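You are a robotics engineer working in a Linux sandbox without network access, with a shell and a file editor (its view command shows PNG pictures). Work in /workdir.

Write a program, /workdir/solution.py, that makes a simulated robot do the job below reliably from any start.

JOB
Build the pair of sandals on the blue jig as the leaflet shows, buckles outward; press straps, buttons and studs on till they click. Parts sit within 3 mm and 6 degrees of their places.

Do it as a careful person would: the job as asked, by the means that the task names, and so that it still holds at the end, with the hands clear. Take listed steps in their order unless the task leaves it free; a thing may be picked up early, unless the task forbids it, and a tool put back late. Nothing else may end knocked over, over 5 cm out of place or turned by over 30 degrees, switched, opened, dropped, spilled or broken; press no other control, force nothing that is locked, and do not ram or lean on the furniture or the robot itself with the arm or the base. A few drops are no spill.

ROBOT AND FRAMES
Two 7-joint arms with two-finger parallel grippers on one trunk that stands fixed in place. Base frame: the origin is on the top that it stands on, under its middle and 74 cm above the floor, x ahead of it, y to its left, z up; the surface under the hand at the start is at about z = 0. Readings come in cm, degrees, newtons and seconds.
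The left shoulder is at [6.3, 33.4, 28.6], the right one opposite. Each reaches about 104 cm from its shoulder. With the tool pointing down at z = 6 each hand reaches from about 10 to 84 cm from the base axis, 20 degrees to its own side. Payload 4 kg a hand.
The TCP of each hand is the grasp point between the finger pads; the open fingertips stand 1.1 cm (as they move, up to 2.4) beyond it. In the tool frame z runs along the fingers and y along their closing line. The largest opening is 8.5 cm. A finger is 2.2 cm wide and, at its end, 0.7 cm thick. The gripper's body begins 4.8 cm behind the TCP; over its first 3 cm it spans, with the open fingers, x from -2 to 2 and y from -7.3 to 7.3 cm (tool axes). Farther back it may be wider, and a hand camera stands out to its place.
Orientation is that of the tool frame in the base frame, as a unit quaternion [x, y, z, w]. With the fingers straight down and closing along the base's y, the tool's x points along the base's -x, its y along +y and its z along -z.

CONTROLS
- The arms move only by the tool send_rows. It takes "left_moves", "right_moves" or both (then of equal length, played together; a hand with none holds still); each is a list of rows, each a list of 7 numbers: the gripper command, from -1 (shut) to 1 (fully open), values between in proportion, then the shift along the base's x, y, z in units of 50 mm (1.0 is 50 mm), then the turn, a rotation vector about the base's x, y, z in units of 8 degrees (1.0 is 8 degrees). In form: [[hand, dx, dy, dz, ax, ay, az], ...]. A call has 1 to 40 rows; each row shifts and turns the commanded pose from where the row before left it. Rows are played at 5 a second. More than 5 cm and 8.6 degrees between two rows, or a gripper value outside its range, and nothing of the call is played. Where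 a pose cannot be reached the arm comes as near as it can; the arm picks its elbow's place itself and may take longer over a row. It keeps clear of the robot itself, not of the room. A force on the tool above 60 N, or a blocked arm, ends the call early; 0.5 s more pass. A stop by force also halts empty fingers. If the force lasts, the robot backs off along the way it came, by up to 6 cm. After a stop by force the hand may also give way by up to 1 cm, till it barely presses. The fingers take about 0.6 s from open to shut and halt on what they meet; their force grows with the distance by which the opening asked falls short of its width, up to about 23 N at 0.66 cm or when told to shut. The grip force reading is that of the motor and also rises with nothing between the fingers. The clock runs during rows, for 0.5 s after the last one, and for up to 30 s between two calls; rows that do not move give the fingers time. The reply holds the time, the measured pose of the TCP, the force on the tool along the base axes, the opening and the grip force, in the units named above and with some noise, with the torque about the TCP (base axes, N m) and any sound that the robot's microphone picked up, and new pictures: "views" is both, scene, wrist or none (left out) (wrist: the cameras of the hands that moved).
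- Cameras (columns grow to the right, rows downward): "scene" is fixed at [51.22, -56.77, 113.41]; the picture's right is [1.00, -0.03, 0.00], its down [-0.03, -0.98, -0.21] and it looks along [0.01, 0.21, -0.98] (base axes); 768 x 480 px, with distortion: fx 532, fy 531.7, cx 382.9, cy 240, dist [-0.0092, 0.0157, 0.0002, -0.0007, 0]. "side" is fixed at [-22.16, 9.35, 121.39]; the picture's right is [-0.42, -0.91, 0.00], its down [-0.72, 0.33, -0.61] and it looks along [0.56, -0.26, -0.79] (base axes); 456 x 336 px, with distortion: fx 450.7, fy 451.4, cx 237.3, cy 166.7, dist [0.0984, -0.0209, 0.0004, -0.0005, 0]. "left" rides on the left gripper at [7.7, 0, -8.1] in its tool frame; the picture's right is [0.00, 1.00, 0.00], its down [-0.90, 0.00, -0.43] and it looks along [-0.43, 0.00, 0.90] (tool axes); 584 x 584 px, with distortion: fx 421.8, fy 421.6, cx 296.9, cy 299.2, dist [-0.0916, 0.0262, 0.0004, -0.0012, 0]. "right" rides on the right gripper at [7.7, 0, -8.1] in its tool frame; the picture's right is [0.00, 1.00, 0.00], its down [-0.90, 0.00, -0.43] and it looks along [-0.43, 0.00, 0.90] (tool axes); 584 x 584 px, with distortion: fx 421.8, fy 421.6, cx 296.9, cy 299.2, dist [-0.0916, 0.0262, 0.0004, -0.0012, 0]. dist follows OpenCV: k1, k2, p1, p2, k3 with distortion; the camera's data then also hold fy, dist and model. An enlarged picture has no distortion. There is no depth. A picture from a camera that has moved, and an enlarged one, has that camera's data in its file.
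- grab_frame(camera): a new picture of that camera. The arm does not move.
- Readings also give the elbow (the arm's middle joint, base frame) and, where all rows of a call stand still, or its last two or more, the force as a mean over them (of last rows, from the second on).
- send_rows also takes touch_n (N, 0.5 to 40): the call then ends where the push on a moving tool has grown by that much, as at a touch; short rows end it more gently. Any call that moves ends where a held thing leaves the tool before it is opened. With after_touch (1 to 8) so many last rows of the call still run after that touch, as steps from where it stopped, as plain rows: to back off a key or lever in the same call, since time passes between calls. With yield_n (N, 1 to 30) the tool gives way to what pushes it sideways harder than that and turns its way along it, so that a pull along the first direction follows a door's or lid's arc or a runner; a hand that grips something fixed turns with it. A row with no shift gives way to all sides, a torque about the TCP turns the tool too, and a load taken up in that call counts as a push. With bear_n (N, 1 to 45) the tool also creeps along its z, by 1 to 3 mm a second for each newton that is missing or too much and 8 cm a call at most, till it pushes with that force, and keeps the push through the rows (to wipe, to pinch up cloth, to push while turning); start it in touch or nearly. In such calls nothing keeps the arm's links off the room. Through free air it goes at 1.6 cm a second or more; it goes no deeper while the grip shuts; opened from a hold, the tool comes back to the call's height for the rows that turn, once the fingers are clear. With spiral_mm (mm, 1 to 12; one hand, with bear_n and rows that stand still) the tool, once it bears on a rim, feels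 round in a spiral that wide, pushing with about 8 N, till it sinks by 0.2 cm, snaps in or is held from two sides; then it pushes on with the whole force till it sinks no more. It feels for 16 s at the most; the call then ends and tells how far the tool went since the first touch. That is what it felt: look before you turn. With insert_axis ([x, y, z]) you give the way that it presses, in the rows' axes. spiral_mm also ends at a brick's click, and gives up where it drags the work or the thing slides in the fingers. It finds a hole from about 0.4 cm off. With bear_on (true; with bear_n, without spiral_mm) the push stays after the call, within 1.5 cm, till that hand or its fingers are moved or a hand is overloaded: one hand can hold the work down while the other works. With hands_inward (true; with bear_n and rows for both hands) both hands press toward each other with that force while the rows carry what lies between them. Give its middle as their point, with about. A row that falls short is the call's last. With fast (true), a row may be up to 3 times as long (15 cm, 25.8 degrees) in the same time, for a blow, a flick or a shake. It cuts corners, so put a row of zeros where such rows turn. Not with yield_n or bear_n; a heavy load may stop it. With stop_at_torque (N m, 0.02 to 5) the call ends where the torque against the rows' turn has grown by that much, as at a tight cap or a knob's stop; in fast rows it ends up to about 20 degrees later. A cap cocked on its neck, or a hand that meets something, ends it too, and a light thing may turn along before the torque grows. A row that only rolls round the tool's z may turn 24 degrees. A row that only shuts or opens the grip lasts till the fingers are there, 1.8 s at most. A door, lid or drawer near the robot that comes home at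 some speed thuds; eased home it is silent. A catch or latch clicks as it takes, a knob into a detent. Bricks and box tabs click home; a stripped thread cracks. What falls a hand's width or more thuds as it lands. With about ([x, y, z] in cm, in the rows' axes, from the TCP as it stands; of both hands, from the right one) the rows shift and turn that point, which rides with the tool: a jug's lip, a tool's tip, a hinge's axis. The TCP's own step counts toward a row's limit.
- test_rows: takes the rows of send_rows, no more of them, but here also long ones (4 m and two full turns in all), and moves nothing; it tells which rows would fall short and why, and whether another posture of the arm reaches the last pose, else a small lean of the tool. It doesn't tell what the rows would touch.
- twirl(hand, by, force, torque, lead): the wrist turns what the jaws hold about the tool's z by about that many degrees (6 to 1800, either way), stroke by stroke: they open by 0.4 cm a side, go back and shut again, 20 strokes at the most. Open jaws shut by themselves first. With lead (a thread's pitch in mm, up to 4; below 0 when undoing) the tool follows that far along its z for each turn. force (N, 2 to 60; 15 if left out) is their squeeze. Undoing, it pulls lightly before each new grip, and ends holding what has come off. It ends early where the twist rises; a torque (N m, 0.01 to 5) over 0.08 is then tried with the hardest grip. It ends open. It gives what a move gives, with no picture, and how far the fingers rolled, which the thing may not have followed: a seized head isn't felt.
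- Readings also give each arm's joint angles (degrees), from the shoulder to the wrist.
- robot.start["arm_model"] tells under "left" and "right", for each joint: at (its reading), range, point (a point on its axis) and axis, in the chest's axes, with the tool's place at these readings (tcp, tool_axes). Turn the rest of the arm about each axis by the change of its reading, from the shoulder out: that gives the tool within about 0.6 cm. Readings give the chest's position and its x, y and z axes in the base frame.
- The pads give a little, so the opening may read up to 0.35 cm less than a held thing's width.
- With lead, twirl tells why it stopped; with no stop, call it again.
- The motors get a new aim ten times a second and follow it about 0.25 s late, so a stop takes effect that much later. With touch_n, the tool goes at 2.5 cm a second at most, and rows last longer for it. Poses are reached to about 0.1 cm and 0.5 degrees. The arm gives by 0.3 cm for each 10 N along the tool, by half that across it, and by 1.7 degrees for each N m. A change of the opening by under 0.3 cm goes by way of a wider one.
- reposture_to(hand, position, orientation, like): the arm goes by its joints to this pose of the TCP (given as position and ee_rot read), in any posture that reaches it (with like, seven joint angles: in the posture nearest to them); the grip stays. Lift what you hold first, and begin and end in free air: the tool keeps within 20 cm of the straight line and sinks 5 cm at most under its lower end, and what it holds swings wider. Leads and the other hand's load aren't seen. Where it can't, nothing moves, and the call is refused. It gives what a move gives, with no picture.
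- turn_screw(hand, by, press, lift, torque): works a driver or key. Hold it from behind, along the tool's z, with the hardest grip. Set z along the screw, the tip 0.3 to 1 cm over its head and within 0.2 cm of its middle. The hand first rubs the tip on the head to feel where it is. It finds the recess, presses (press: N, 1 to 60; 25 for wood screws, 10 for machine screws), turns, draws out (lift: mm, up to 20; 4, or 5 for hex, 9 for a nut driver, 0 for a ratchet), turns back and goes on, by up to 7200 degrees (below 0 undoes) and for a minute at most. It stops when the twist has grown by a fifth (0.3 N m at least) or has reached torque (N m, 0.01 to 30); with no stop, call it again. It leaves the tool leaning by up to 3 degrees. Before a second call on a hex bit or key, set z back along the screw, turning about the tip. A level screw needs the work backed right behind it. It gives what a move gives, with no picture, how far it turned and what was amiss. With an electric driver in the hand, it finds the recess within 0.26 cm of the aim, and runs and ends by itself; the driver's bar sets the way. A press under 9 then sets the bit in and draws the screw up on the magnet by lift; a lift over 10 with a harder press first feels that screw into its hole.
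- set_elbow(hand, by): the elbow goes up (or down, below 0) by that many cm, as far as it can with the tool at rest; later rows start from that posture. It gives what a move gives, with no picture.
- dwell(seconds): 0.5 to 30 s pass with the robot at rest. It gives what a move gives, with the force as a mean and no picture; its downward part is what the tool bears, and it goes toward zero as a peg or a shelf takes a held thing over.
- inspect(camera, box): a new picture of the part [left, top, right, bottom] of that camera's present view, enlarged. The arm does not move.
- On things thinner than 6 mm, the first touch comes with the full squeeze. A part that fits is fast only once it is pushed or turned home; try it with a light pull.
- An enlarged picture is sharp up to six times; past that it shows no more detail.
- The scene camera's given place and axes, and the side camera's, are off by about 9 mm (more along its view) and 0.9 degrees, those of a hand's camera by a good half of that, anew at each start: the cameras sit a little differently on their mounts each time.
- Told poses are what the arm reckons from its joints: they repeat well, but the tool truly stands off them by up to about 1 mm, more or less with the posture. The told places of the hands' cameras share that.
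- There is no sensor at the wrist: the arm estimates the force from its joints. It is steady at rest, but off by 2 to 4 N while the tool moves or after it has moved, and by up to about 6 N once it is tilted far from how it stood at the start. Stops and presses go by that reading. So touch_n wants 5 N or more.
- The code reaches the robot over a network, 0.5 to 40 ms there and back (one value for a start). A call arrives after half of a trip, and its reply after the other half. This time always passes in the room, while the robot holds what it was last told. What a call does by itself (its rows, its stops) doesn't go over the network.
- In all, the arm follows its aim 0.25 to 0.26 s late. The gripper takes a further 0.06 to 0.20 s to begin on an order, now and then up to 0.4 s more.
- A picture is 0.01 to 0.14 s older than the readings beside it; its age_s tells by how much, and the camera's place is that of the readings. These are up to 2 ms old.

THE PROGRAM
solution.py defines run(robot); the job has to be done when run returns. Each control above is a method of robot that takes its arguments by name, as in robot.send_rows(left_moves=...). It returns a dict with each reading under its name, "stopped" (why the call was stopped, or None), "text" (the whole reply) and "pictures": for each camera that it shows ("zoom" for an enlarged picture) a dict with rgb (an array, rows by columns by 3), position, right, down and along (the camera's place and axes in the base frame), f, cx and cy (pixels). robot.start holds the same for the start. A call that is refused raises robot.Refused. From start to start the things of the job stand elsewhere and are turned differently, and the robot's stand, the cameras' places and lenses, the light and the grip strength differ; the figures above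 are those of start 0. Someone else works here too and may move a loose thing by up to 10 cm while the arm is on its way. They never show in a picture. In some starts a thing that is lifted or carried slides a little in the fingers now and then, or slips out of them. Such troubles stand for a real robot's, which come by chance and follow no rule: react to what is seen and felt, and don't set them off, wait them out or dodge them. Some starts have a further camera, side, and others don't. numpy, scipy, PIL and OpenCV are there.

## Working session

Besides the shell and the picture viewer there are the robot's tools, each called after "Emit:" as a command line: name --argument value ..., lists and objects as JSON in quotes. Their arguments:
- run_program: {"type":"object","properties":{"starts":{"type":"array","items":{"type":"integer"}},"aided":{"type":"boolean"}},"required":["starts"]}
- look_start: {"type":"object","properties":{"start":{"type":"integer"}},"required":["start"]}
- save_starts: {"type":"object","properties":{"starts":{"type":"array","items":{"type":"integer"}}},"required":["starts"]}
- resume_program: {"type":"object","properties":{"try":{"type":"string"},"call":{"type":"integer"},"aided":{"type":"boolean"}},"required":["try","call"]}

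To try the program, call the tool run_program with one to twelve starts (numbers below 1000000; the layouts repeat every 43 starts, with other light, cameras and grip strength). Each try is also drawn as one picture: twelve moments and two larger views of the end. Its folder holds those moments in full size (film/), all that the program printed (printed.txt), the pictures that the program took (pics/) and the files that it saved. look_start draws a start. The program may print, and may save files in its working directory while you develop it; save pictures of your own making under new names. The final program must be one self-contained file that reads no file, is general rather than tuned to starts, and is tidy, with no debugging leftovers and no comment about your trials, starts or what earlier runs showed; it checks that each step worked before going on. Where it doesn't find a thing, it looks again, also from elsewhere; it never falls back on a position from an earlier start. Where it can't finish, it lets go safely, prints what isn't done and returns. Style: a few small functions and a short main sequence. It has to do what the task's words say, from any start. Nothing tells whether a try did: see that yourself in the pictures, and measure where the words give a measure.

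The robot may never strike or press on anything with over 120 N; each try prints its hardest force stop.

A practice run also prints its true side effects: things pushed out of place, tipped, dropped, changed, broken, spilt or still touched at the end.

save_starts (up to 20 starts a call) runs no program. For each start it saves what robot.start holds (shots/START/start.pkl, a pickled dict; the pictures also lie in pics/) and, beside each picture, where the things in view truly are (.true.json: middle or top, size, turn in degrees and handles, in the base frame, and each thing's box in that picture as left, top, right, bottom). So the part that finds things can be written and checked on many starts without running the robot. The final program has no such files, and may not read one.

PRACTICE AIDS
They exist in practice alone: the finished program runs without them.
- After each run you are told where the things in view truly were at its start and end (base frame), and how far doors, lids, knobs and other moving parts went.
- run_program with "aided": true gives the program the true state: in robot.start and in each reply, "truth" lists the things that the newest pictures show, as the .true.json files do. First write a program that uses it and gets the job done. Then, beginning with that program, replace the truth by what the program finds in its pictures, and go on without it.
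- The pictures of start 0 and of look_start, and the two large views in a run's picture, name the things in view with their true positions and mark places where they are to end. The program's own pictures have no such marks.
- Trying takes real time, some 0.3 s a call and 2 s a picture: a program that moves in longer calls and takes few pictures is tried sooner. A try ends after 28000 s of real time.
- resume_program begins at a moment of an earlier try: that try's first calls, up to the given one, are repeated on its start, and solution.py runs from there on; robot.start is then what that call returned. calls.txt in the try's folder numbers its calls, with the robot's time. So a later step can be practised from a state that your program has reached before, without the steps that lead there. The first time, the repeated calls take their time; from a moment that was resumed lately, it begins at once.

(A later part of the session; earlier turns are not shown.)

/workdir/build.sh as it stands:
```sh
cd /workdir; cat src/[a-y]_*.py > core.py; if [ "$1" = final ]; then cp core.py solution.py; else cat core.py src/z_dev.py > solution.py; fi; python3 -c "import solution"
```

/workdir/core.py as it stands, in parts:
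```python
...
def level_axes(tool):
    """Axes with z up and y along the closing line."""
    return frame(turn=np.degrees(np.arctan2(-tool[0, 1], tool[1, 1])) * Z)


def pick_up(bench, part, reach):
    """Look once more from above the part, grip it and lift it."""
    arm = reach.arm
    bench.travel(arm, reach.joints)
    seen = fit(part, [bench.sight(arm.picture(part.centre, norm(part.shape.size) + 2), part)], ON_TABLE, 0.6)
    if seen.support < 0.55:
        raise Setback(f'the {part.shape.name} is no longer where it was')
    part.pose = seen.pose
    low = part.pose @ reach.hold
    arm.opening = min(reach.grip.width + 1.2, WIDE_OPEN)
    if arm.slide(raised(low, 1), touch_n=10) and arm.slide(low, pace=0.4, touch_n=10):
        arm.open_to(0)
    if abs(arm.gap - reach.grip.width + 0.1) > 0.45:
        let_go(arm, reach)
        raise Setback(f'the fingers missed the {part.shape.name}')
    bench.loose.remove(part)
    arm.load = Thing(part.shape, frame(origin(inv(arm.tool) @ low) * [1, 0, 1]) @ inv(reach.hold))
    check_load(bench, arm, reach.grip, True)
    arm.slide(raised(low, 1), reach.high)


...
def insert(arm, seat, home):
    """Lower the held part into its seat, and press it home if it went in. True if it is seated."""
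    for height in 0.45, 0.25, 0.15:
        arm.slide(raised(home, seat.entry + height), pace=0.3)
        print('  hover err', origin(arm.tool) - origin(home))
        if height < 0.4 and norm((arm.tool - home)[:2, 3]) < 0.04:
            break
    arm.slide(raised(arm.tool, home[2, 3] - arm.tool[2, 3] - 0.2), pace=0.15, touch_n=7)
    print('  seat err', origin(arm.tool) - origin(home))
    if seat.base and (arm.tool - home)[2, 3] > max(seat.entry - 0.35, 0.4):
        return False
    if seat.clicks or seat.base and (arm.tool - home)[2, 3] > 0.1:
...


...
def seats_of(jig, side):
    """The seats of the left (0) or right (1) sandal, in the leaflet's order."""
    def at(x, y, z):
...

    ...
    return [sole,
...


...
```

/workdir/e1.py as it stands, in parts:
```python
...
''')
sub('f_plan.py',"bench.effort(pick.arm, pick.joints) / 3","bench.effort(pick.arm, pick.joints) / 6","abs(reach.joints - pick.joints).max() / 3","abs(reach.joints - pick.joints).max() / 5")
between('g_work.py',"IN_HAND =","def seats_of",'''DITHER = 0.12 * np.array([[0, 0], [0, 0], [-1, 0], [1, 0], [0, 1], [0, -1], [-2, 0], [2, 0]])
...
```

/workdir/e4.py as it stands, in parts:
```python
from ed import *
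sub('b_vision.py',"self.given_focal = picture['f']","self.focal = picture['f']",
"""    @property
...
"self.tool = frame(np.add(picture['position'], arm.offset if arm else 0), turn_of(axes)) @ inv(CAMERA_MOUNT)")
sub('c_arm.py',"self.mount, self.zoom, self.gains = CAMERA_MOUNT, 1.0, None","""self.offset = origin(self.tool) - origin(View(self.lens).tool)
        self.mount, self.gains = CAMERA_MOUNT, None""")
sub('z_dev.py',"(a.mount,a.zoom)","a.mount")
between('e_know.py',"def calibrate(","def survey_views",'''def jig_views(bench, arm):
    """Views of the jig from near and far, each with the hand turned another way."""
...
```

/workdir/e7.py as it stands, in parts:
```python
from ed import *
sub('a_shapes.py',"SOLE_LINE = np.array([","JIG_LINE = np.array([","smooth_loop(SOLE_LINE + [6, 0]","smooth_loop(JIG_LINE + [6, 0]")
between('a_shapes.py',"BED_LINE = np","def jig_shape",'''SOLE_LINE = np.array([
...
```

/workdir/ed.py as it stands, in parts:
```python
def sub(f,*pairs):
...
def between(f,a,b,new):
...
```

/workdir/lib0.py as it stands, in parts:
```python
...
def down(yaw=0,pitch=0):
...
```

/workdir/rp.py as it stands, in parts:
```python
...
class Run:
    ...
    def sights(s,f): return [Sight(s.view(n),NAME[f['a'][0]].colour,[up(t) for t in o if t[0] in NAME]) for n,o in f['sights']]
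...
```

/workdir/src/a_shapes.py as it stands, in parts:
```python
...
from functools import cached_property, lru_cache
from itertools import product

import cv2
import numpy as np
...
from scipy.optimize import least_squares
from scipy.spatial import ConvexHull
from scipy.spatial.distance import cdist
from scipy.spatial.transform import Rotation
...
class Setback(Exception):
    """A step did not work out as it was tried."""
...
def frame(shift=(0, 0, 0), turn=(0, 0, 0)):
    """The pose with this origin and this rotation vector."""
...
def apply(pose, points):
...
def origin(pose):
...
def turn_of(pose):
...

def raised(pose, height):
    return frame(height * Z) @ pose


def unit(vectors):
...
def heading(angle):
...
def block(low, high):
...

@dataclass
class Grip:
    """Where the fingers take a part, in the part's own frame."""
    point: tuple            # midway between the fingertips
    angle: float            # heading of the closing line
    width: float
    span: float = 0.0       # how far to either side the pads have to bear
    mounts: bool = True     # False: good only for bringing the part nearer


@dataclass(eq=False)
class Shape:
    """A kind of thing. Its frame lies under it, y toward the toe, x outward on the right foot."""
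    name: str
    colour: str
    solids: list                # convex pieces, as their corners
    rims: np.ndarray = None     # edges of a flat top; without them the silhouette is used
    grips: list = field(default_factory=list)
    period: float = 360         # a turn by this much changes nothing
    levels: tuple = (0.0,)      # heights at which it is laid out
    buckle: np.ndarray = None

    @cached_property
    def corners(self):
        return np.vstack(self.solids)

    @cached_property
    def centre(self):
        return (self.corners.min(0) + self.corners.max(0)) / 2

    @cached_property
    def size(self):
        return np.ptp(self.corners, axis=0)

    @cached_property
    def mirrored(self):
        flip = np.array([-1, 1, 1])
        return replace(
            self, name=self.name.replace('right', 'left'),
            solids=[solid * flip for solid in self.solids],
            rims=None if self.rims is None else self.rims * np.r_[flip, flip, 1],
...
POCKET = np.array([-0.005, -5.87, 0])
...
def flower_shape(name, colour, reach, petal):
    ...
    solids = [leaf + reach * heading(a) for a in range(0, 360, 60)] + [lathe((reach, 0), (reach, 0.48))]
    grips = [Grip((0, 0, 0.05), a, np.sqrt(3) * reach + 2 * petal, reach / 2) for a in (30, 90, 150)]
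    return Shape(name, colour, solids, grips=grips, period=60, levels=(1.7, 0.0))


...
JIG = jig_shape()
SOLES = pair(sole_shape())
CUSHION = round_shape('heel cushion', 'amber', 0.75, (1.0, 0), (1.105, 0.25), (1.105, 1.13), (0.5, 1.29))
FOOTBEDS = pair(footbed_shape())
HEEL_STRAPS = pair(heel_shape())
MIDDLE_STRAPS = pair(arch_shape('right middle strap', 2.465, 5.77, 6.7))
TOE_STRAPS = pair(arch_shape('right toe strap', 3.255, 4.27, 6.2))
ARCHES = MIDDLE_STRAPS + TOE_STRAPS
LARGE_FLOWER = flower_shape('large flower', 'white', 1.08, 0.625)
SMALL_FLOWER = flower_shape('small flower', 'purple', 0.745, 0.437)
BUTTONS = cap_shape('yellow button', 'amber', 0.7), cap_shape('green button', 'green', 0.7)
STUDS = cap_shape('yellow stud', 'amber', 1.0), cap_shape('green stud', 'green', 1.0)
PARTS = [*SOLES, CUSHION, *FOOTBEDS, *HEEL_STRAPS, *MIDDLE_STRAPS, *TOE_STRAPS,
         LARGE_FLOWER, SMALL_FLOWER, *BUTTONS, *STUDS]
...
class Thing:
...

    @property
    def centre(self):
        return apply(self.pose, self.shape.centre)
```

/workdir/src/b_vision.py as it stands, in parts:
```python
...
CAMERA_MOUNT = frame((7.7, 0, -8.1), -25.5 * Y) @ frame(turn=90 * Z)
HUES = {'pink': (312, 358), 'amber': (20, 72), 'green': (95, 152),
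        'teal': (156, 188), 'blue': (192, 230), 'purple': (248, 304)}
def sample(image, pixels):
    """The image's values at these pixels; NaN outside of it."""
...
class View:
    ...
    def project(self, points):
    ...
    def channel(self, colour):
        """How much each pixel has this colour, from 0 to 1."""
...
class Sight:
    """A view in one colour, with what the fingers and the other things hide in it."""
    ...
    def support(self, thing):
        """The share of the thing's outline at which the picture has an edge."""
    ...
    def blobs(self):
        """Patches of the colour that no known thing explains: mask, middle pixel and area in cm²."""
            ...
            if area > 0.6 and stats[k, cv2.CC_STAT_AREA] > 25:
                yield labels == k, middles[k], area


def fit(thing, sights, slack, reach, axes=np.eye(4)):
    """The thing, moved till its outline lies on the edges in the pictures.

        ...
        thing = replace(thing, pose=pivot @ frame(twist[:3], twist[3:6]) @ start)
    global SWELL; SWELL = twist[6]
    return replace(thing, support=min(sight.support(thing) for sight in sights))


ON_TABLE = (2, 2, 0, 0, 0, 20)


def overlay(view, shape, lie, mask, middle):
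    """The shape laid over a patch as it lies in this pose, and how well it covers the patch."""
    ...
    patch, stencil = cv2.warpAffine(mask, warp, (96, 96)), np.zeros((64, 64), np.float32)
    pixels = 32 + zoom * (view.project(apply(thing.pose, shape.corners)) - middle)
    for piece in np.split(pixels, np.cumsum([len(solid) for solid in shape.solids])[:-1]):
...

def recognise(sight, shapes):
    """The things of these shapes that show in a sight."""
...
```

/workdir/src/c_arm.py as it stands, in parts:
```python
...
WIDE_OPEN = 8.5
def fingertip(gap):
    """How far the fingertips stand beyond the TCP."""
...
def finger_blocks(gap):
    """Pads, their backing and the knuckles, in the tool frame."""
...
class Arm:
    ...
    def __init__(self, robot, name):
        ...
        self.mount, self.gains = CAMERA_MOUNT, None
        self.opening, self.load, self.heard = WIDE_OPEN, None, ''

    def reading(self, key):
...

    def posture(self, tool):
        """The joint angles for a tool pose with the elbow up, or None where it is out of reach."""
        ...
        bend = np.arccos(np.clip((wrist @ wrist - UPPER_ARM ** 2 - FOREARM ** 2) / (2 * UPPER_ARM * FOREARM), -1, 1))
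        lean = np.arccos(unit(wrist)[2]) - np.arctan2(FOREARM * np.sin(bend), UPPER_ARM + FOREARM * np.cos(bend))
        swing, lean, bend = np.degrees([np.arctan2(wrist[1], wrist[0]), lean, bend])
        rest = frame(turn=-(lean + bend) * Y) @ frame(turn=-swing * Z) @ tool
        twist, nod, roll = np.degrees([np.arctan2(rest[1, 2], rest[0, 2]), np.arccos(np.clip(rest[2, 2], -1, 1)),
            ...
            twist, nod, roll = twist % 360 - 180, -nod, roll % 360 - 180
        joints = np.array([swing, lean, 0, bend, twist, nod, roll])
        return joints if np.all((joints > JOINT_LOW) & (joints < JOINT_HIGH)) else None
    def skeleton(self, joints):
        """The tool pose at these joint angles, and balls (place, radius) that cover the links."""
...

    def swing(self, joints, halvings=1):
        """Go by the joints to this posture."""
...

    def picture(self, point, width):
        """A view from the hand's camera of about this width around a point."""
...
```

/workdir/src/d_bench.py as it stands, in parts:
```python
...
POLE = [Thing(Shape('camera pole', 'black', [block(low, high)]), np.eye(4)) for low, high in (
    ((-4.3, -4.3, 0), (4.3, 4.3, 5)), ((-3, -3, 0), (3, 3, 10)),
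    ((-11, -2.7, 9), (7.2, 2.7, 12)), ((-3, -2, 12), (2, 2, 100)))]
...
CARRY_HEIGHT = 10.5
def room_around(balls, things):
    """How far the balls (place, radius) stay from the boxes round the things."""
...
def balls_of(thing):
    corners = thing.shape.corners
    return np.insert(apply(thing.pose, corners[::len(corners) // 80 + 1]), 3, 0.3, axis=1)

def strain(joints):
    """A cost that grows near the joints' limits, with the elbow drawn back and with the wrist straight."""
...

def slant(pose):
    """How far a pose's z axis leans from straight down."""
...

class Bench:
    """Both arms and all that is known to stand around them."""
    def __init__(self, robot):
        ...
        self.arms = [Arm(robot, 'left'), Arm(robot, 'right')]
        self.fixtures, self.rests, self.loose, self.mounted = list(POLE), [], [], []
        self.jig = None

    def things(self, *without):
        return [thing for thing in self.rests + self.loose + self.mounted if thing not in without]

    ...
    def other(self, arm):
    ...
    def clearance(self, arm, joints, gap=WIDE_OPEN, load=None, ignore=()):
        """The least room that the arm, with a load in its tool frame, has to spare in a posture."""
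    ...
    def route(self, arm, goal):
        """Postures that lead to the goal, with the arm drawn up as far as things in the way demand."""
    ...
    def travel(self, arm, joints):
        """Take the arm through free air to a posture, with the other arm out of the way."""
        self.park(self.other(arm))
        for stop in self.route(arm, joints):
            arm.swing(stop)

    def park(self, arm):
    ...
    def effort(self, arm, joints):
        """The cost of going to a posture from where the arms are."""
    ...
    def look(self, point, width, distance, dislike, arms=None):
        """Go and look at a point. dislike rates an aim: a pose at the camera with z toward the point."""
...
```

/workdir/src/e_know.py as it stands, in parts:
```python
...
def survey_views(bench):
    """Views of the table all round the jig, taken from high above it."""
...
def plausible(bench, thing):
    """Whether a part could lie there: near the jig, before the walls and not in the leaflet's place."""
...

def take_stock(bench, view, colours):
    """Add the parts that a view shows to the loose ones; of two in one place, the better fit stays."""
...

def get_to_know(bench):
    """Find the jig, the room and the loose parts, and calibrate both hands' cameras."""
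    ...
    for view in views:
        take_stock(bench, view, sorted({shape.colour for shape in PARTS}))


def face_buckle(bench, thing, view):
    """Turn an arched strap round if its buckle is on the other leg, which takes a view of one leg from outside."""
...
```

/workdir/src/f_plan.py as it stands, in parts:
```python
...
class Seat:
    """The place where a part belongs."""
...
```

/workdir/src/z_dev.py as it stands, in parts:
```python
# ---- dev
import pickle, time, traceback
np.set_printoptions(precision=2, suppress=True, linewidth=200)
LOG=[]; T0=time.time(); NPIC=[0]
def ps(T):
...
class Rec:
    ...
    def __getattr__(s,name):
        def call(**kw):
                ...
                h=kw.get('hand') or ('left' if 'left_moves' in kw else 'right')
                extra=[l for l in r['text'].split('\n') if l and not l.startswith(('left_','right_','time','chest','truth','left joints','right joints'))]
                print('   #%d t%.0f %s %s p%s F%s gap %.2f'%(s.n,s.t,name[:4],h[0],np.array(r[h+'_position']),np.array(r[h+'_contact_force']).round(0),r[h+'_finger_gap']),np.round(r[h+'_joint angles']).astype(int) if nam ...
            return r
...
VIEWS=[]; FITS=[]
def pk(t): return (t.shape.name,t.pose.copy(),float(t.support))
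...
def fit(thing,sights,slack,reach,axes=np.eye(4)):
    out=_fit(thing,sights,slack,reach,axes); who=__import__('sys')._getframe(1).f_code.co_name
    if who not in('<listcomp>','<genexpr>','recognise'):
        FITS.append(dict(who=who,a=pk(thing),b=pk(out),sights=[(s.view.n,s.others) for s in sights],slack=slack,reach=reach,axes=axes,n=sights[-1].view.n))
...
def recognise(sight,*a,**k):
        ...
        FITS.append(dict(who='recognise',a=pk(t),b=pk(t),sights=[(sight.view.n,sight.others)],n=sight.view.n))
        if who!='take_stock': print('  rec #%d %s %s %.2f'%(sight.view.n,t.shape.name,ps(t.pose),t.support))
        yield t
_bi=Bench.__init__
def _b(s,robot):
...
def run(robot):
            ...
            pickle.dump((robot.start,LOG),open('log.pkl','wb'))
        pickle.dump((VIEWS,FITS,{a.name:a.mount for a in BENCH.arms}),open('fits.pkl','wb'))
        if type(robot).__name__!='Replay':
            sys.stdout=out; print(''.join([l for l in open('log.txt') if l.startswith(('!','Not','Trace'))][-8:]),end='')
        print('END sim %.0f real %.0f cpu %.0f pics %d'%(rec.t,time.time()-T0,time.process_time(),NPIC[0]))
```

View /workdir/v/m.png

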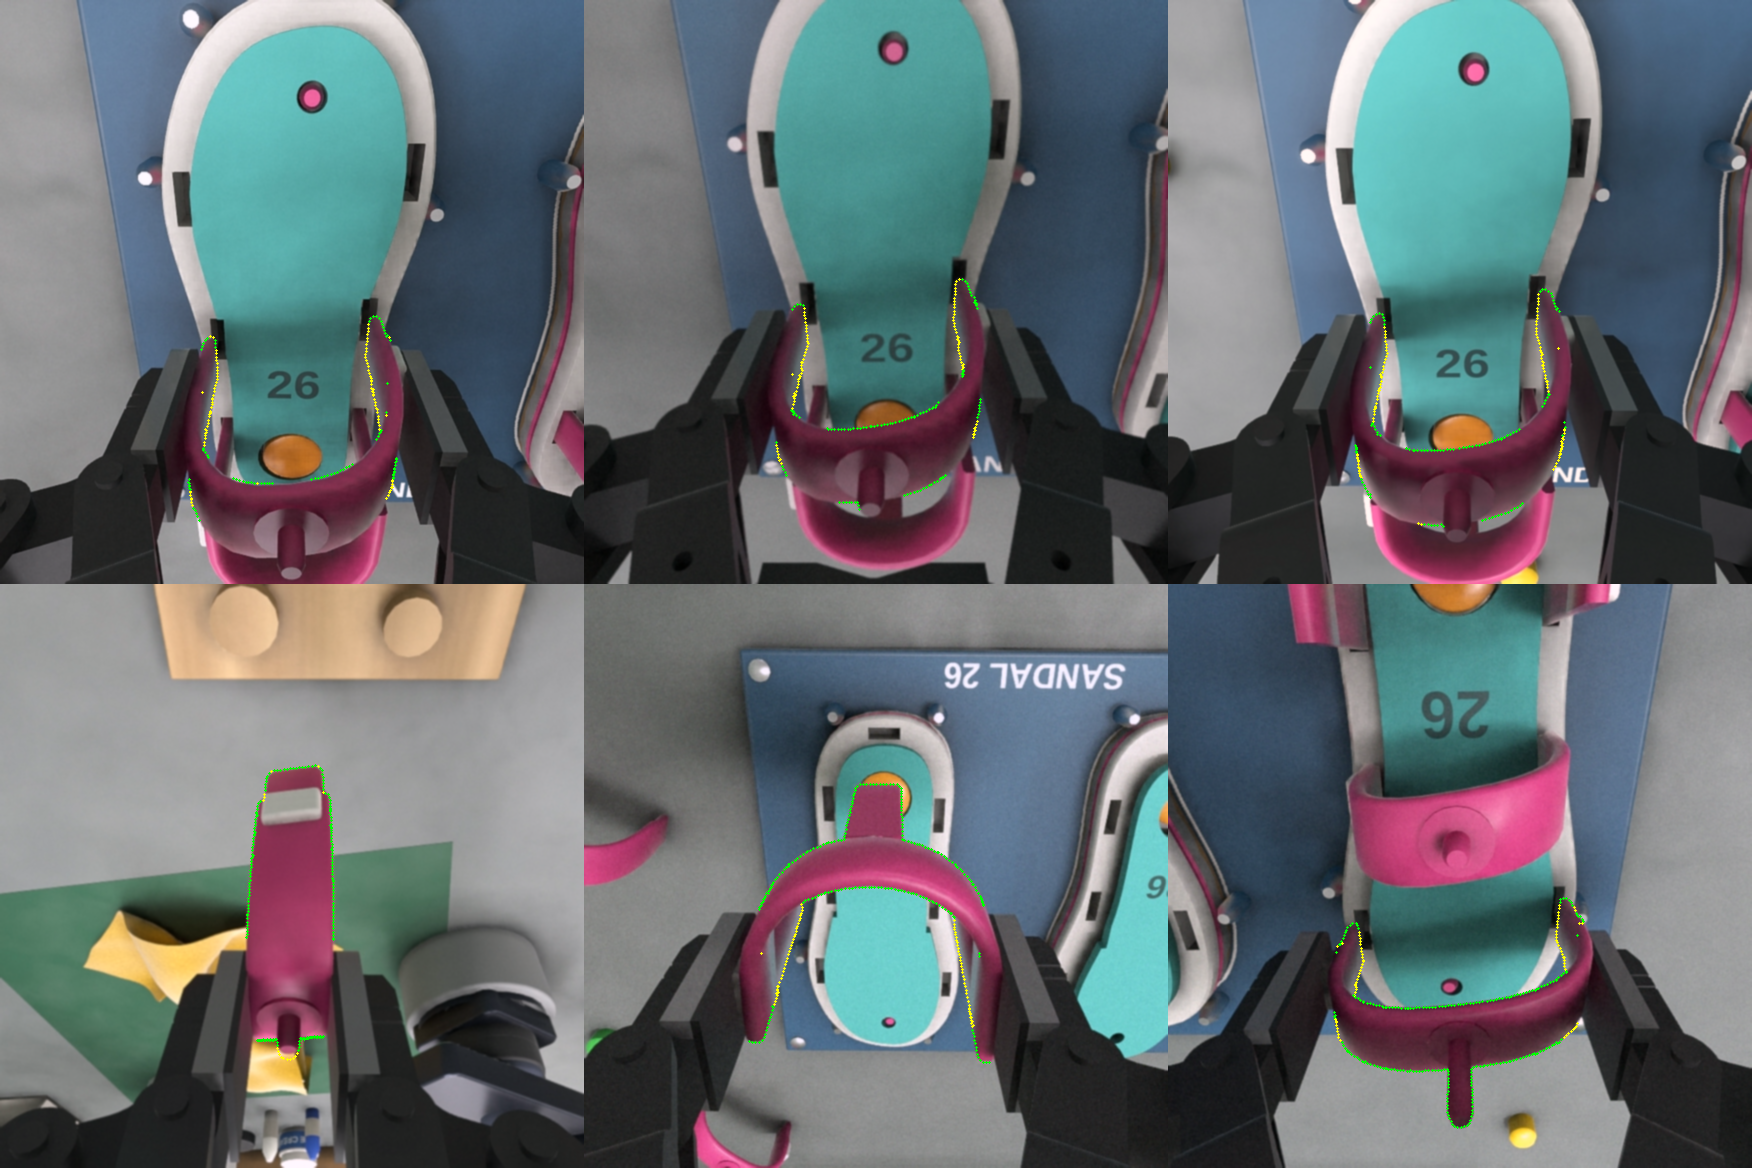

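```bash
cd /workdir && cp -r src src_012 && cat > e9.py <<'E'
from ed import *
sub('a_shapes.py','from scipy.spatial import ConvexHull\n','',
"""def raised(pose, height):""","""def lean(pose):
    \"\"\"How far a pose's z axis is from pointing straight up.\"\"\"
    return np.degrees(np.arccos(np.clip(pose[2, 2], -1, 1)))


def slant(pose):
    \"\"\"How far a pose's z axis is from pointing straight down.\"\"\"
    return 180 - lean(pose)


def raised(pose, height):""",
"""for a in (30, 90, 150)]
""","""for a in (30, 90, 150)]
    grips += [Grip((0, 0, 0.05), a, 2 * reach + 2 * petal, mounts=False) for a in (0, 60, 120)]
""",
"""        return apply(self.pose, self.shape.centre)
""","""        return apply(self.pose, self.shape.centre)

    @property
    def corners(self):
        return apply(self.pose, self.shape.corners)

    def turned(self, turn):
        return replace(self, pose=frame(self.centre, turn) @ frame(-self.centre) @ self.pose)
""")
between('d_bench.py','def slant(pose):','class Bench','')
sub('b_vision.py',"    global SWELL; SWELL = twist[6]\n","",
"yield labels == k, middles[k], area","yield (labels == k).astype(np.float32), middles[k], area",
"ON_TABLE = (2, 2, 0, 0, 0, 20)\n\n\n","""def fit_both(thing, sights, slack, reach):
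    \"\"\"A fit to several views, whose support allows for small errors in the cameras' places.\"\"\"
    thing = fit(thing, sights, slack, reach)
    return replace(thing, support=min(fit(thing, [sight], (0.05, 0.05, 0, 0, 0, 0), 0.12).support for sight in sights))


""",
"HUES = {","ON_TABLE, ANYHOW = (2, 2, 0, 0, 0, 20), (1, 1, 1, 15, 15, 15)\nHUES = {",
"view.project(apply(thing.pose, shape.corners))","view.project(thing.corners)")
between('b_vision.py','def recognise(sight, shapes):',None,'''def best_of(things, count):
    return sorted(things, key=lambda thing: -thing.support)[:count]


def recognise(sight, shapes):
    """For each patch in a sight, the upright thing of these shapes that explains it best."""
    for mask, middle, area in sight.blobs():
        guesses = []
        for shape in shapes:
            for level in shape.levels if 0.04 < area / norm(shape.size) ** 2 < 0.75 else ():
                turns = range(0, 180 if shape in ARCHES else shape.period, 10 if shape.period > 30 else 30)
                ring = [overlay(sight.view, shape, frame(level * Z, a * Z), mask, middle) for a in turns]
                guesses += [b for a, b, c in zip(np.roll(ring, 1), ring, np.roll(ring, -1))
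                            if b.support >= max(a.support, c.support, 0.2)]
        guesses = best_of(guesses, 8)
        fits = [fit(guess, [sight], ON_TABLE, norm(guess.shape.size) / 16)
                for guess in guesses if guess.support > max(0.75 * guesses[0].support, 0.35)]
        if guesses:
            yield max(fits or guesses, key=lambda t: t.support - 0.15 * abs(t.pose[2, 3] - t.shape.levels[0]))


def crossing(views, points):
    """Where the rays from the views' cameras through these points come nearest to each other."""
    eyes = [origin(view.pose) for view in views]
    across = [np.eye(3) - np.outer(ray, ray) for ray in unit(np.subtract(points, eyes))]
    return np.linalg.lstsq(sum(across), sum(a @ eye for a, eye in zip(across, eyes)), rcond=None)[0]


def all_lies(shape):
    """A coarse choice of the ways in which a thing may lie after a fall."""
    for tip in (0, 45, 90, 135, 180) if shape.rims is None else (0, 20):
        for spin in range(0, 180 if shape in ARCHES else shape.period, 45) if tip % 180 else [0]:
            for yaw in range(0, 360 if tip % 180 else shape.period, 20):
                yield frame(turn=yaw * Z) @ frame(turn=tip * X) @ frame(turn=spin * Z)


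def recognise_fallen(sights, shapes):
    """Things that might explain the largest patch of two sights, however high and askew they lie."""
    views = [sight.view for sight in sights]
    patches = [max(sight.blobs(), key=lambda blob: blob[2], default=None) for sight in sights]

    def laid(thing):
        both = [overlay(view, thing.shape, thing.pose, *patch[:2]) for view, patch in zip(views, patches)]
        shift = np.clip(crossing(views, [one.centre for one in both]) - both[0].centre, -8, 8)
        return Thing(thing.shape, frame(shift) @ both[0].pose, np.mean([one.support for one in both]))

    guesses = [laid(Thing(shape, lie)) for shape in shapes if None not in patches for lie in all_lies(shape)]
    for count, step in (24, 16), (12, 8):
        turns = step * np.vstack([np.zeros(3), np.eye(3), -np.eye(3), unit(block((-1, -1, -1), (1, 1, 1)))])
        guesses = [best_of([laid(guess.turned(turn)) for turn in turns], 1)[0] for guess in best_of(guesses, count)]
    return [fit(guess, sights, ANYHOW, norm(guess.shape.size) / 14) for guess in guesses]


''')

sub('c_arm.py',"        self.opening, self.load, self.heard = WIDE_OPEN, None, ''\n",
"""        self.aim, self.opening = self.tool, WIDE_OPEN       # as last commanded
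        self.load = None                                    # the held part, in the tool frame
        self.clicks = 0                                     # joints heard to snap, less those heard to pop
""",
"""    def posture(self, tool):""","""    @property
    def empty(self):
        return self.gap < 0.15 or 'left the tool' in str(self.reply['stopped'])

    def posture(self, tool):""",
"        lean = np.arccos(unit","        pitch = np.arccos(unit",
"swing, lean, bend = np.degrees([np.arctan2(wrist[1], wrist[0]), lean, bend])","swing, pitch, bend = np.degrees([np.arctan2(wrist[1], wrist[0]), pitch, bend])",
"-(lean + bend)","-(pitch + bend)","[swing, lean, 0,","[swing, pitch, 0,")
between('c_arm.py','    def swing(self','    def picture(self','''    def note(self, reply, aim):
        """Take in the reply to a move; True if the move ran to its end."""
        self.reply, heard = reply, str(reply.get('heard', ''))
        self.aim = self.tool if reply['stopped'] else aim
        self.clicks += heard.count('snap') - heard.count('pop')
        if self.load and self.empty:
            raise Setback(f'the {self.load.shape.name} slipped out of the fingers')
        return not reply['stopped']

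    def swing(self, joints, halvings=1):
        """Go by the joints to this posture."""
        tool, _ = self.skeleton(joints)
        try:
            reply = self.robot.reposture_to(
                hand=self.name, position=origin(tool).tolist(), like=(joints * self.signs).tolist(),
                orientation=Rotation.from_matrix(tool[:3, :3]).as_quat().tolist())
            if not self.note(reply, tool):
                raise Setback(f'the {self.name} arm met something')
        except self.robot.Refused as refusal:
            if halvings == 0:
                raise Setback(f'the {self.name} arm finds no way') from refusal
            for stop in (self.joints + joints) / 2, joints:
                self.swing(stop, halvings - 1)

    def slide(self, *goals, pace=2.0, **options):
        """Go straight from one tool pose to the next, by at most pace cm a row; True if nothing stopped it."""
        steps = []
        for start, goal in zip((self.aim, *goals), goals):
            way = np.r_[origin(goal) - origin(start), turn_of(goal @ inv(start))]
            count = int(max(norm(way[:3]) / pace, norm(way[3:]) / 7)) + 1
            steps += [way / count / [5, 5, 5, 8, 8, 8]] * count
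        rows = np.insert(steps + [np.zeros(6)], 0, 2 * self.opening / WIDE_OPEN - 1, axis=1).tolist()
        return all(self.note(self.robot.send_rows(**{f'{self.name}_moves': rows[k:k + 40]}, **options), goals[-1])
                   for k in range(0, len(rows), 40))

    def lower(self, depth, touch):
        """Go slowly straight down, till the push has grown by touch newtons."""
        start = self.aim
        self.slide(raised(start, -depth), pace=0.15, touch_n=touch)
        if "row's line" in str(self.reply['stopped']):
            self.aim = raised(start, (self.tool - start)[2, 3])

    def press(self, done, limit):
        """Push down little by little till done() or the push reaches the limit, then ease off."""
        for _ in range(16):
            if done() or self.reading('contact_force')[2] > limit:
                break
            self.lower(0.09, 20)
        self.slide(raised(self.aim, (self.tool - self.aim)[2, 3]))

    def open_to(self, opening):
        self.opening = min(opening, WIDE_OPEN)
        self.slide(self.aim)

''')

sub('d_bench.py',"""        self.fixtures, self.rests, self.loose, self.mounted = list(POLE), [], [], []
        self.jig = None
""","""        self.jig, self.fixtures, self.loose, self.mounted = None, list(POLE), [], []
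        self.clutter = np.zeros((0, 3))     # points where the table is not bare
        self.balked = []                    # tool poses at which a grip failed

    @property
    def clicks(self):
        return sum(arm.clicks for arm in self.arms)
""","self.rests + self.loose","self.loose",
"""    corners = thing.shape.corners
    return np.insert(apply(thing.pose, corners[::len(corners) // 80 + 1]), 3, 0.3, axis=1)""",
"""    return np.insert(thing.corners[::len(thing.shape.corners) // 80 + 1], 3, 0.3, axis=1)""",
'''        """Take the arm through free air to a posture, with the other arm out of the way."""
        self.park(self.other(arm))
        for stop in self.route(arm, joints):
''','''        """Take the arm through free air to a posture, with the other arm out of the way; gently with a load."""
        self.park(self.other(arm))
        for stop in self.route(arm, joints):
            if arm.load:
                arm.slide(*[arm.skeleton(between)[0] for between in np.linspace(arm.joints, stop, 7)[1:]])
''')

between('e_know.py','def take_stock(','def get_to_know','''def take_stock(bench, view, colours, least=0.0):
    """Add the parts that a view shows to the loose ones; of two in one place, the better fit stays."""
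    for colour in colours:
        sight = Sight(view, colour, POLE[:3] + bench.mounted + [thing for thing in bench.loose if thing.examined])
        for thing in recognise(sight, [shape for shape in PARTS if shape.colour == colour]):
            rivals = [other for other in bench.loose if other.shape.colour == colour and not other.examined
                      and norm((other.centre - thing.centre)[:2]) < min(3.5, 1 + thing.shape.size[0] / 2)]
            if thing.support >= max([least] + [rival.support for rival in rivals]) and plausible(bench, thing):
                bench.loose = [other for other in bench.loose if other not in rivals] + [thing]


def find_clutter(bench, views):
    """Points round the jig at which no view shows bare table, apart from where parts lie on the table itself."""
    cells, bare = apply(bench.jig.pose, np.mgrid[-48:48:0.5, -45:37:0.5, 0:1].T[0]), False
    for view in views:
        shades = np.nan_to_num(np.log(sample(view.rgb, view.project(cells)) + 0.02), nan=-9)
        grey, shade = np.ptp(shades, axis=2) < 0.17, shades.mean(2)
        even = cv2.morphologyEx(shade, cv2.MORPH_GRADIENT, np.ones((3, 3))) < 0.2
        bare |= grey & even & (abs(shade - np.median(shade[grey & (shade > -3)])) < 0.55)
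    points = cells[::2, ::2][~bare[::2, ::2]]
    for thing in bench.loose:
        if thing.pose[2, 3] < 0.5 and thing.support > 0.6:
            offsets = abs(apply(inv(thing.pose), points) - thing.shape.centre)
            points = points[(offsets > thing.shape.size / 2 + 1.5).any(1)]
    return points


''')
sub('e_know.py',"""sorted({shape.colour for shape in PARTS}))
""","""sorted({shape.colour for shape in PARTS}), 0.3)
    bench.clutter = find_clutter(bench, views)
""")
between('e_know.py','def face_buckle(',None,'''def face_buckle(bench, thing, views):
    """Turn an arched strap round if its buckle is on the other leg, which takes a view of one leg from outside."""
    across = thing.pose[:3, 0]

    def sideways(camera):
        return unit(origin(camera) - thing.centre) @ across

    view = max(views, key=lambda view: abs(sideways(view.pose)))
    if abs(sideways(view.pose)) < 0.3:
        view = bench.look(thing.centre, 12, 28, lambda aim: 1500 * max(0.5 - abs(sideways(aim)), 0))
    side, pose = np.sign(sideways(view.pose)), fit(thing, [bench.sight(view, thing)], ON_TABLE, 0.4).pose
    spot = thing.shape.buckle * [side, side, 1] + block((0, -0.25, -0.15), (0, 0.25, 0.15))
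    bare = np.nanmedian(sample(view.channel('pink'), view.project(apply(pose, spot)))) > 0.4
    if bare == (side > 0):
        thing.pose = thing.pose @ frame(turn=180 * Z)


def close_view(bench, thing, *earlier):
    """A slanting view of a thing, from another side than the earlier ones."""
    rays = [unit(thing.centre - origin(view.pose)) for view in earlier]

    def dislike(aim):
        end_on = max(0.42 - abs(aim[:3, 2] @ thing.pose[:3, 0]), 0) if thing.shape in ARCHES and not rays else 0
        return 5 * abs(slant(aim) - 30) + 600 * end_on + sum(2500 * max(aim[:3, 2] @ ray - 0.8, 0) for ray in rays)

    return bench.look(thing.centre, norm(thing.shape.size) + 5, 28, dislike)


def make_out(sights, guess):
    """The part that two sights show near a guess: as parts are laid out if that fits, or else however it lies."""
    shapes = [shape for shape in PARTS if shape.colour == guess.shape.colour]
    found = [fit_both(thing, sights, ON_TABLE, 0.3) for thing in recognise(sights[0], shapes)]
    sure = [thing for thing in found if thing.support > (0.65 if thing.shape.period == 360 else 0.9)]
    if sure:
        return min(sure, key=lambda thing: norm(thing.centre - guess.centre))
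    askew = [fit_both(thing, sights, ANYHOW, 0.4) for thing in recognise_fallen(sights, shapes) + [guess]]
    thing = max(found + askew, key=lambda thing: thing.support + 0.04 * (thing in found) + 0.04 * (lean(thing) < 20))
    if lean(thing) < min(25 / norm(thing.shape.size), 6):
        thing = thing.turned(lean(thing.pose) * unit(np.cross(thing.pose[:3, 2], Z)))
    return thing


def examine(bench, guess):
    """Look from two sides at what was seen from afar, and return what is there now."""
    try:
        views = [close_view(bench, guess)]
        views.append(close_view(bench, guess, *views))
    finally:
        bench.loose.remove(guess)
    thing = make_out([bench.sight(view, guess) for view in views], guess)
    if thing.support < 0.55 or not plausible(bench, thing):
        return None
    thing.examined = True
    bench.loose.append(thing)
    if thing.shape in ARCHES and lean(thing.pose) < 1:
        face_buckle(bench, thing, views)
    return thing


def locate(bench, shapes):
    """A loose part of one of these shapes, freshly measured. What is gone is sought nearby, then everywhere."""
    colours = {shape.colour for shape in shapes}
    for search in range(3):
        for view in survey_views(bench) if search else ():
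            take_stock(bench, view, colours)
        while guesses := [t for t in bench.loose if t.shape in shapes or t.shape.colour in colours and not t.examined]:
            guess = max(guesses, key=lambda t: (t.examined, t.shape in shapes or t.support < 0.5,
                                                -norm(t.centre - bench.jig.centre)))
            with suppress(Setback):
                thing = examine(bench, guess)
                if thing and thing.shape in shapes:
                    return thing
                if guess.examined:
                    take_stock(bench, bench.look(guess.centre, 44, 42, lambda aim: 3 * slant(aim)), colours)
    raise Setback(f'the {shapes[0].name} is nowhere to be seen')


'''.replace('lean(thing)','lean(thing.pose)'))

between('f_plan.py','@dataclass\nclass Reach',None,'''@dataclass
class Reach:
    """One end of a carry: the tool's pose at the part, and the one above it where free air begins."""
    arm: Arm
    grip: Grip
    hold: np.ndarray        # the tool in the part's frame
    low: np.ndarray
    lift: float             # how far it goes straight up from there
    high: np.ndarray
    joints: np.ndarray
    cost: float
    seat: Seat = None


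def holds(part, grip):
    """The tool poses, in the part's frame, for a grip: either way round, and tilted about the closing line."""
    point, span, up, tilts = grip.point, grip.span, Z, (10, 20, 30, 42)
    if lean(part.pose) > 30:
        span, up, tilts = -0.2, part.pose[2, :3], (20, 35, 43, 49)
        point = point + min(0.6, part.shape.size[2] / 4) * Z - 0.6 * up
    for flip, tilt in product((-90, 90), np.r_[0, tilts, np.negative(tilts)]):
        hold = frame(point, (grip.angle + flip) * Z)
        turn = frame(turn=(180 + tilt + np.degrees(np.arctan2(up @ hold[:3, 0], up[2]))) * Y)
        to_corner = (0.85 - span) * np.clip(tilt / 20, -1, 1)
        yield hold @ turn @ frame((to_corner, 0, span * abs(heading(tilt)[1]) - fingertip(grip.width)))


def fouls(shape, grip, hold):
    """Whether some other piece of the part is in the fingers' way."""
    x, y, z = apply(inv(hold), shape.corners).T
    return np.any((abs(x) < 1.1) & (abs(abs(y) - grip.width / 2 - 1.3) < 0.7) & (z < fingertip(grip.width)))


def lowest_tip(tool, gap):
    return apply(tool, np.vstack(finger_blocks(gap)))[:, 2].min()


def underside(thing):
    return thing.corners[:, 2].min()


def reach_for(bench, arm, part, grip, hold, lift, ignore):
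    """How the arm gets to a part in this hold and away with it, straight up at first; None if it cannot."""
    low, load = part.pose @ hold, Thing(part.shape, inv(hold))
    joints = arm.posture(low)
    if joints is None or slant(low) > STEEPEST:
        return None
    room = bench.clearance(arm, joints, min(grip.width + 1.2, WIDE_OPEN), ignore=ignore)
    start = raised(low, lift)
    back = low[:3, 2] / low[2, 2] * max(CARRY_HEIGHT - underside(part) - lift, 1.5)
    for drift in (0, 6 * unit(part.centre * [1, 1, 0]), -back * [1, 1, 0]) if room > -0.1 else ():
        way = [arm.posture(frame(share * (back + drift)) @ start) for share in (0.25, 0.6, 1)]
        if all(posture is not None for posture in way):
            rooms = [room] + [bench.clearance(arm, posture, grip.width, load, ignore) for posture in way]
            rooms.append(bench.clearance(arm, way[-1], ignore=ignore) - 0.3)
            if min(rooms) > -0.1:
                cost = 5 * slant(low) + strain(joints) + strain(way[-1]) + 150 * max(1.2 - min(rooms), 0) ** 2
                return Reach(arm, grip, hold, low, lift, frame(back + drift) @ start, way[-1], cost)
    return None


def tip_left(hold):
    """How far a part in this hold is still tipped over when it is laid down as upright as can be."""
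    return 90 * np.ceil((slant(hold) - STEEPEST) / 90)


def pick_ups(bench, part, grips, ignore):
    """All the ways to pick a part up as it lies."""
    on_rest = len(part.shape.levels) > 1 and abs(underside(part) - part.shape.levels[0]) < 0.3
    floor = max(underside(part) - 0.7 * on_rest, 0)
    for grip in grips:
        for hold in holds(part, grip):
            lack = max(floor + 0.15 - lowest_tip(part.pose @ hold, grip.width), 0)
            low = raised(part.pose @ hold, lack)
            hold = inv(part.pose) @ low
            if lack > (0.2 if lean(part.pose) < 1 else 0.7) or fouls(part.shape, grip, hold):
                continue
            doubt = sum(400 * (low[:3, 1] @ old[:3, 1]) ** 2 / (1 + norm(origin(low - old))) for old in bench.balked)
            for arm in bench.arms:
                if reach := reach_for(bench, arm, part, grip, hold, 1.8, ignore):
                    yield replace(reach, cost=reach.cost + doubt + 6 * tip_left(hold) + 40 * (not grip.mounts))


def set_downs(bench, pick, seat, ignore):
    """All the ways to put a part that is held like this into a seat."""
    if seat.base:
        level = seat.pose[2, 3] + seat.floor + 0.7
        ignore = ignore + [seat.base.thing] + [t for t in bench.mounted if t.pose[2, 3] + t.shape.size[2] < level]
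    for spin in range(0, 360, seat.shape.period if seat.base else 360):
        part = Thing(seat.shape, seat.pose @ frame(turn=spin * Z))
        short = max(underside(part) + seat.floor - lowest_tip(part.pose @ pick.hold, pick.grip.width), 0)
        if short < (0.1 if seat.base else 1.5):
            if reach := reach_for(bench, pick.arm, part, pick.grip, pick.hold, seat.entry + short + 1, ignore):
                swing = abs(reach.joints - pick.joints).max()
                yield replace(reach, seat=seat, cost=reach.cost + 200 * short + swing / 5)


def best_carry(bench, picks, seat, ignore):
    """The cheapest way into a seat, as cost, pick-up and set-down."""
    best = np.inf, None, None
    for pick in sorted(picks, key=lambda reach: reach.cost):
        if pick.cost + 5 * slant(seat.pose @ pick.hold) + 15 < best[0]:
            for put in set_downs(bench, pick, seat, ignore):
                best = min(best, (pick.cost + put.cost, pick, put), key=itemgetter(0))
    return best


def free_spots(bench, part, lie):
    """Seats on the bare table with room for a part that lies like this, the handiest first."""
    taken = np.vstack([bench.clutter] + [balls_of(thing)[:, :3] for thing in bench.things(part)]) * [1, 1, 0]
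    grid = apply(bench.jig.pose, [(x, y, 0) for x, y in product(range(-38, 39, 2), range(-34, 25, 2))])
    rooms = np.minimum(KDTree(taken).query(grid)[0],
                       [room_around(np.r_[spot + Z, 0][None], [bench.jig] + bench.fixtures) for spot in grid])
    away = cdist(grid[:, :2], [arm.shoulder[:2] for arm in bench.arms])
    merit = np.minimum(rooms, part.shape.size.max() / 2 + 6) - np.maximum(abs(away - 46) - 14, 0).min(1)
    merit[rooms < part.shape.size[0] / 2 + 2] = -np.inf
    lying = Thing(part.shape, lie)
    for _ in range(10):
        spot = grid[merit.argmax()]
        for yaw in range(0, 360, 45) if np.isfinite(merit.max()) else ():
            pose = frame(spot, yaw * Z) @ frame(-np.r_[lying.centre[:2], underside(lying)]) @ lie
            there = Thing(part.shape, pose)
            if min(room_around(np.insert(taken, 3, 0, axis=1), [there]), room_around(balls_of(there), [bench.jig])) > 2:
                yield Seat(part.shape, None, pose)
        merit[norm(grid - spot, axis=1) < 10] = -np.inf


def best_stop(bench, part, picks, seat):
    """The cheapest way to a spot from which the part is easier to bring to its seat, as for best_carry."""
    best = np.inf, None, None
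    for pick in sorted(picks, key=lambda reach: reach.cost)[:6]:
        lie = frame(turn=tip_left(pick.hold) * unit(np.cross(Z, pick.hold[:3, 2])))
        stops = free_spots(bench, part, lie) if pick.cost + 5 * slant(lie @ pick.hold) + 150 < best[0] else ()
        puts = [put for stop in stops for put in set_downs(bench, pick, stop, [part])]
        for put in sorted(puts, key=lambda reach: reach.cost):
            there = Thing(part.shape, put.seat.pose)
            if pick.cost + put.cost + 120 > best[0]:
                break
            if tip_left(pick.hold):
                onward = 200 + 200 * there.pose[:3, 2] @ unit(there.centre - pick.arm.shoulder * [1, 1, 0])
            else:
                grips = [grip for grip in part.shape.grips if grip.mounts]
                onward = best_carry(bench, pick_ups(bench, there, grips, [part]), seat, [part])[0]
            best = min(best, (pick.cost + put.cost + min(onward, 2000), pick, put), key=itemgetter(0))
    return best


def plan_carry(bench, part, seat):
    """Pick-up and set-down of the next carry: home if that can be, or else to a handier spot."""
    picks = [replace(pick, cost=pick.cost + bench.effort(pick.arm, pick.joints) / 6)
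             for pick in pick_ups(bench, part, part.shape.grips, [part])]
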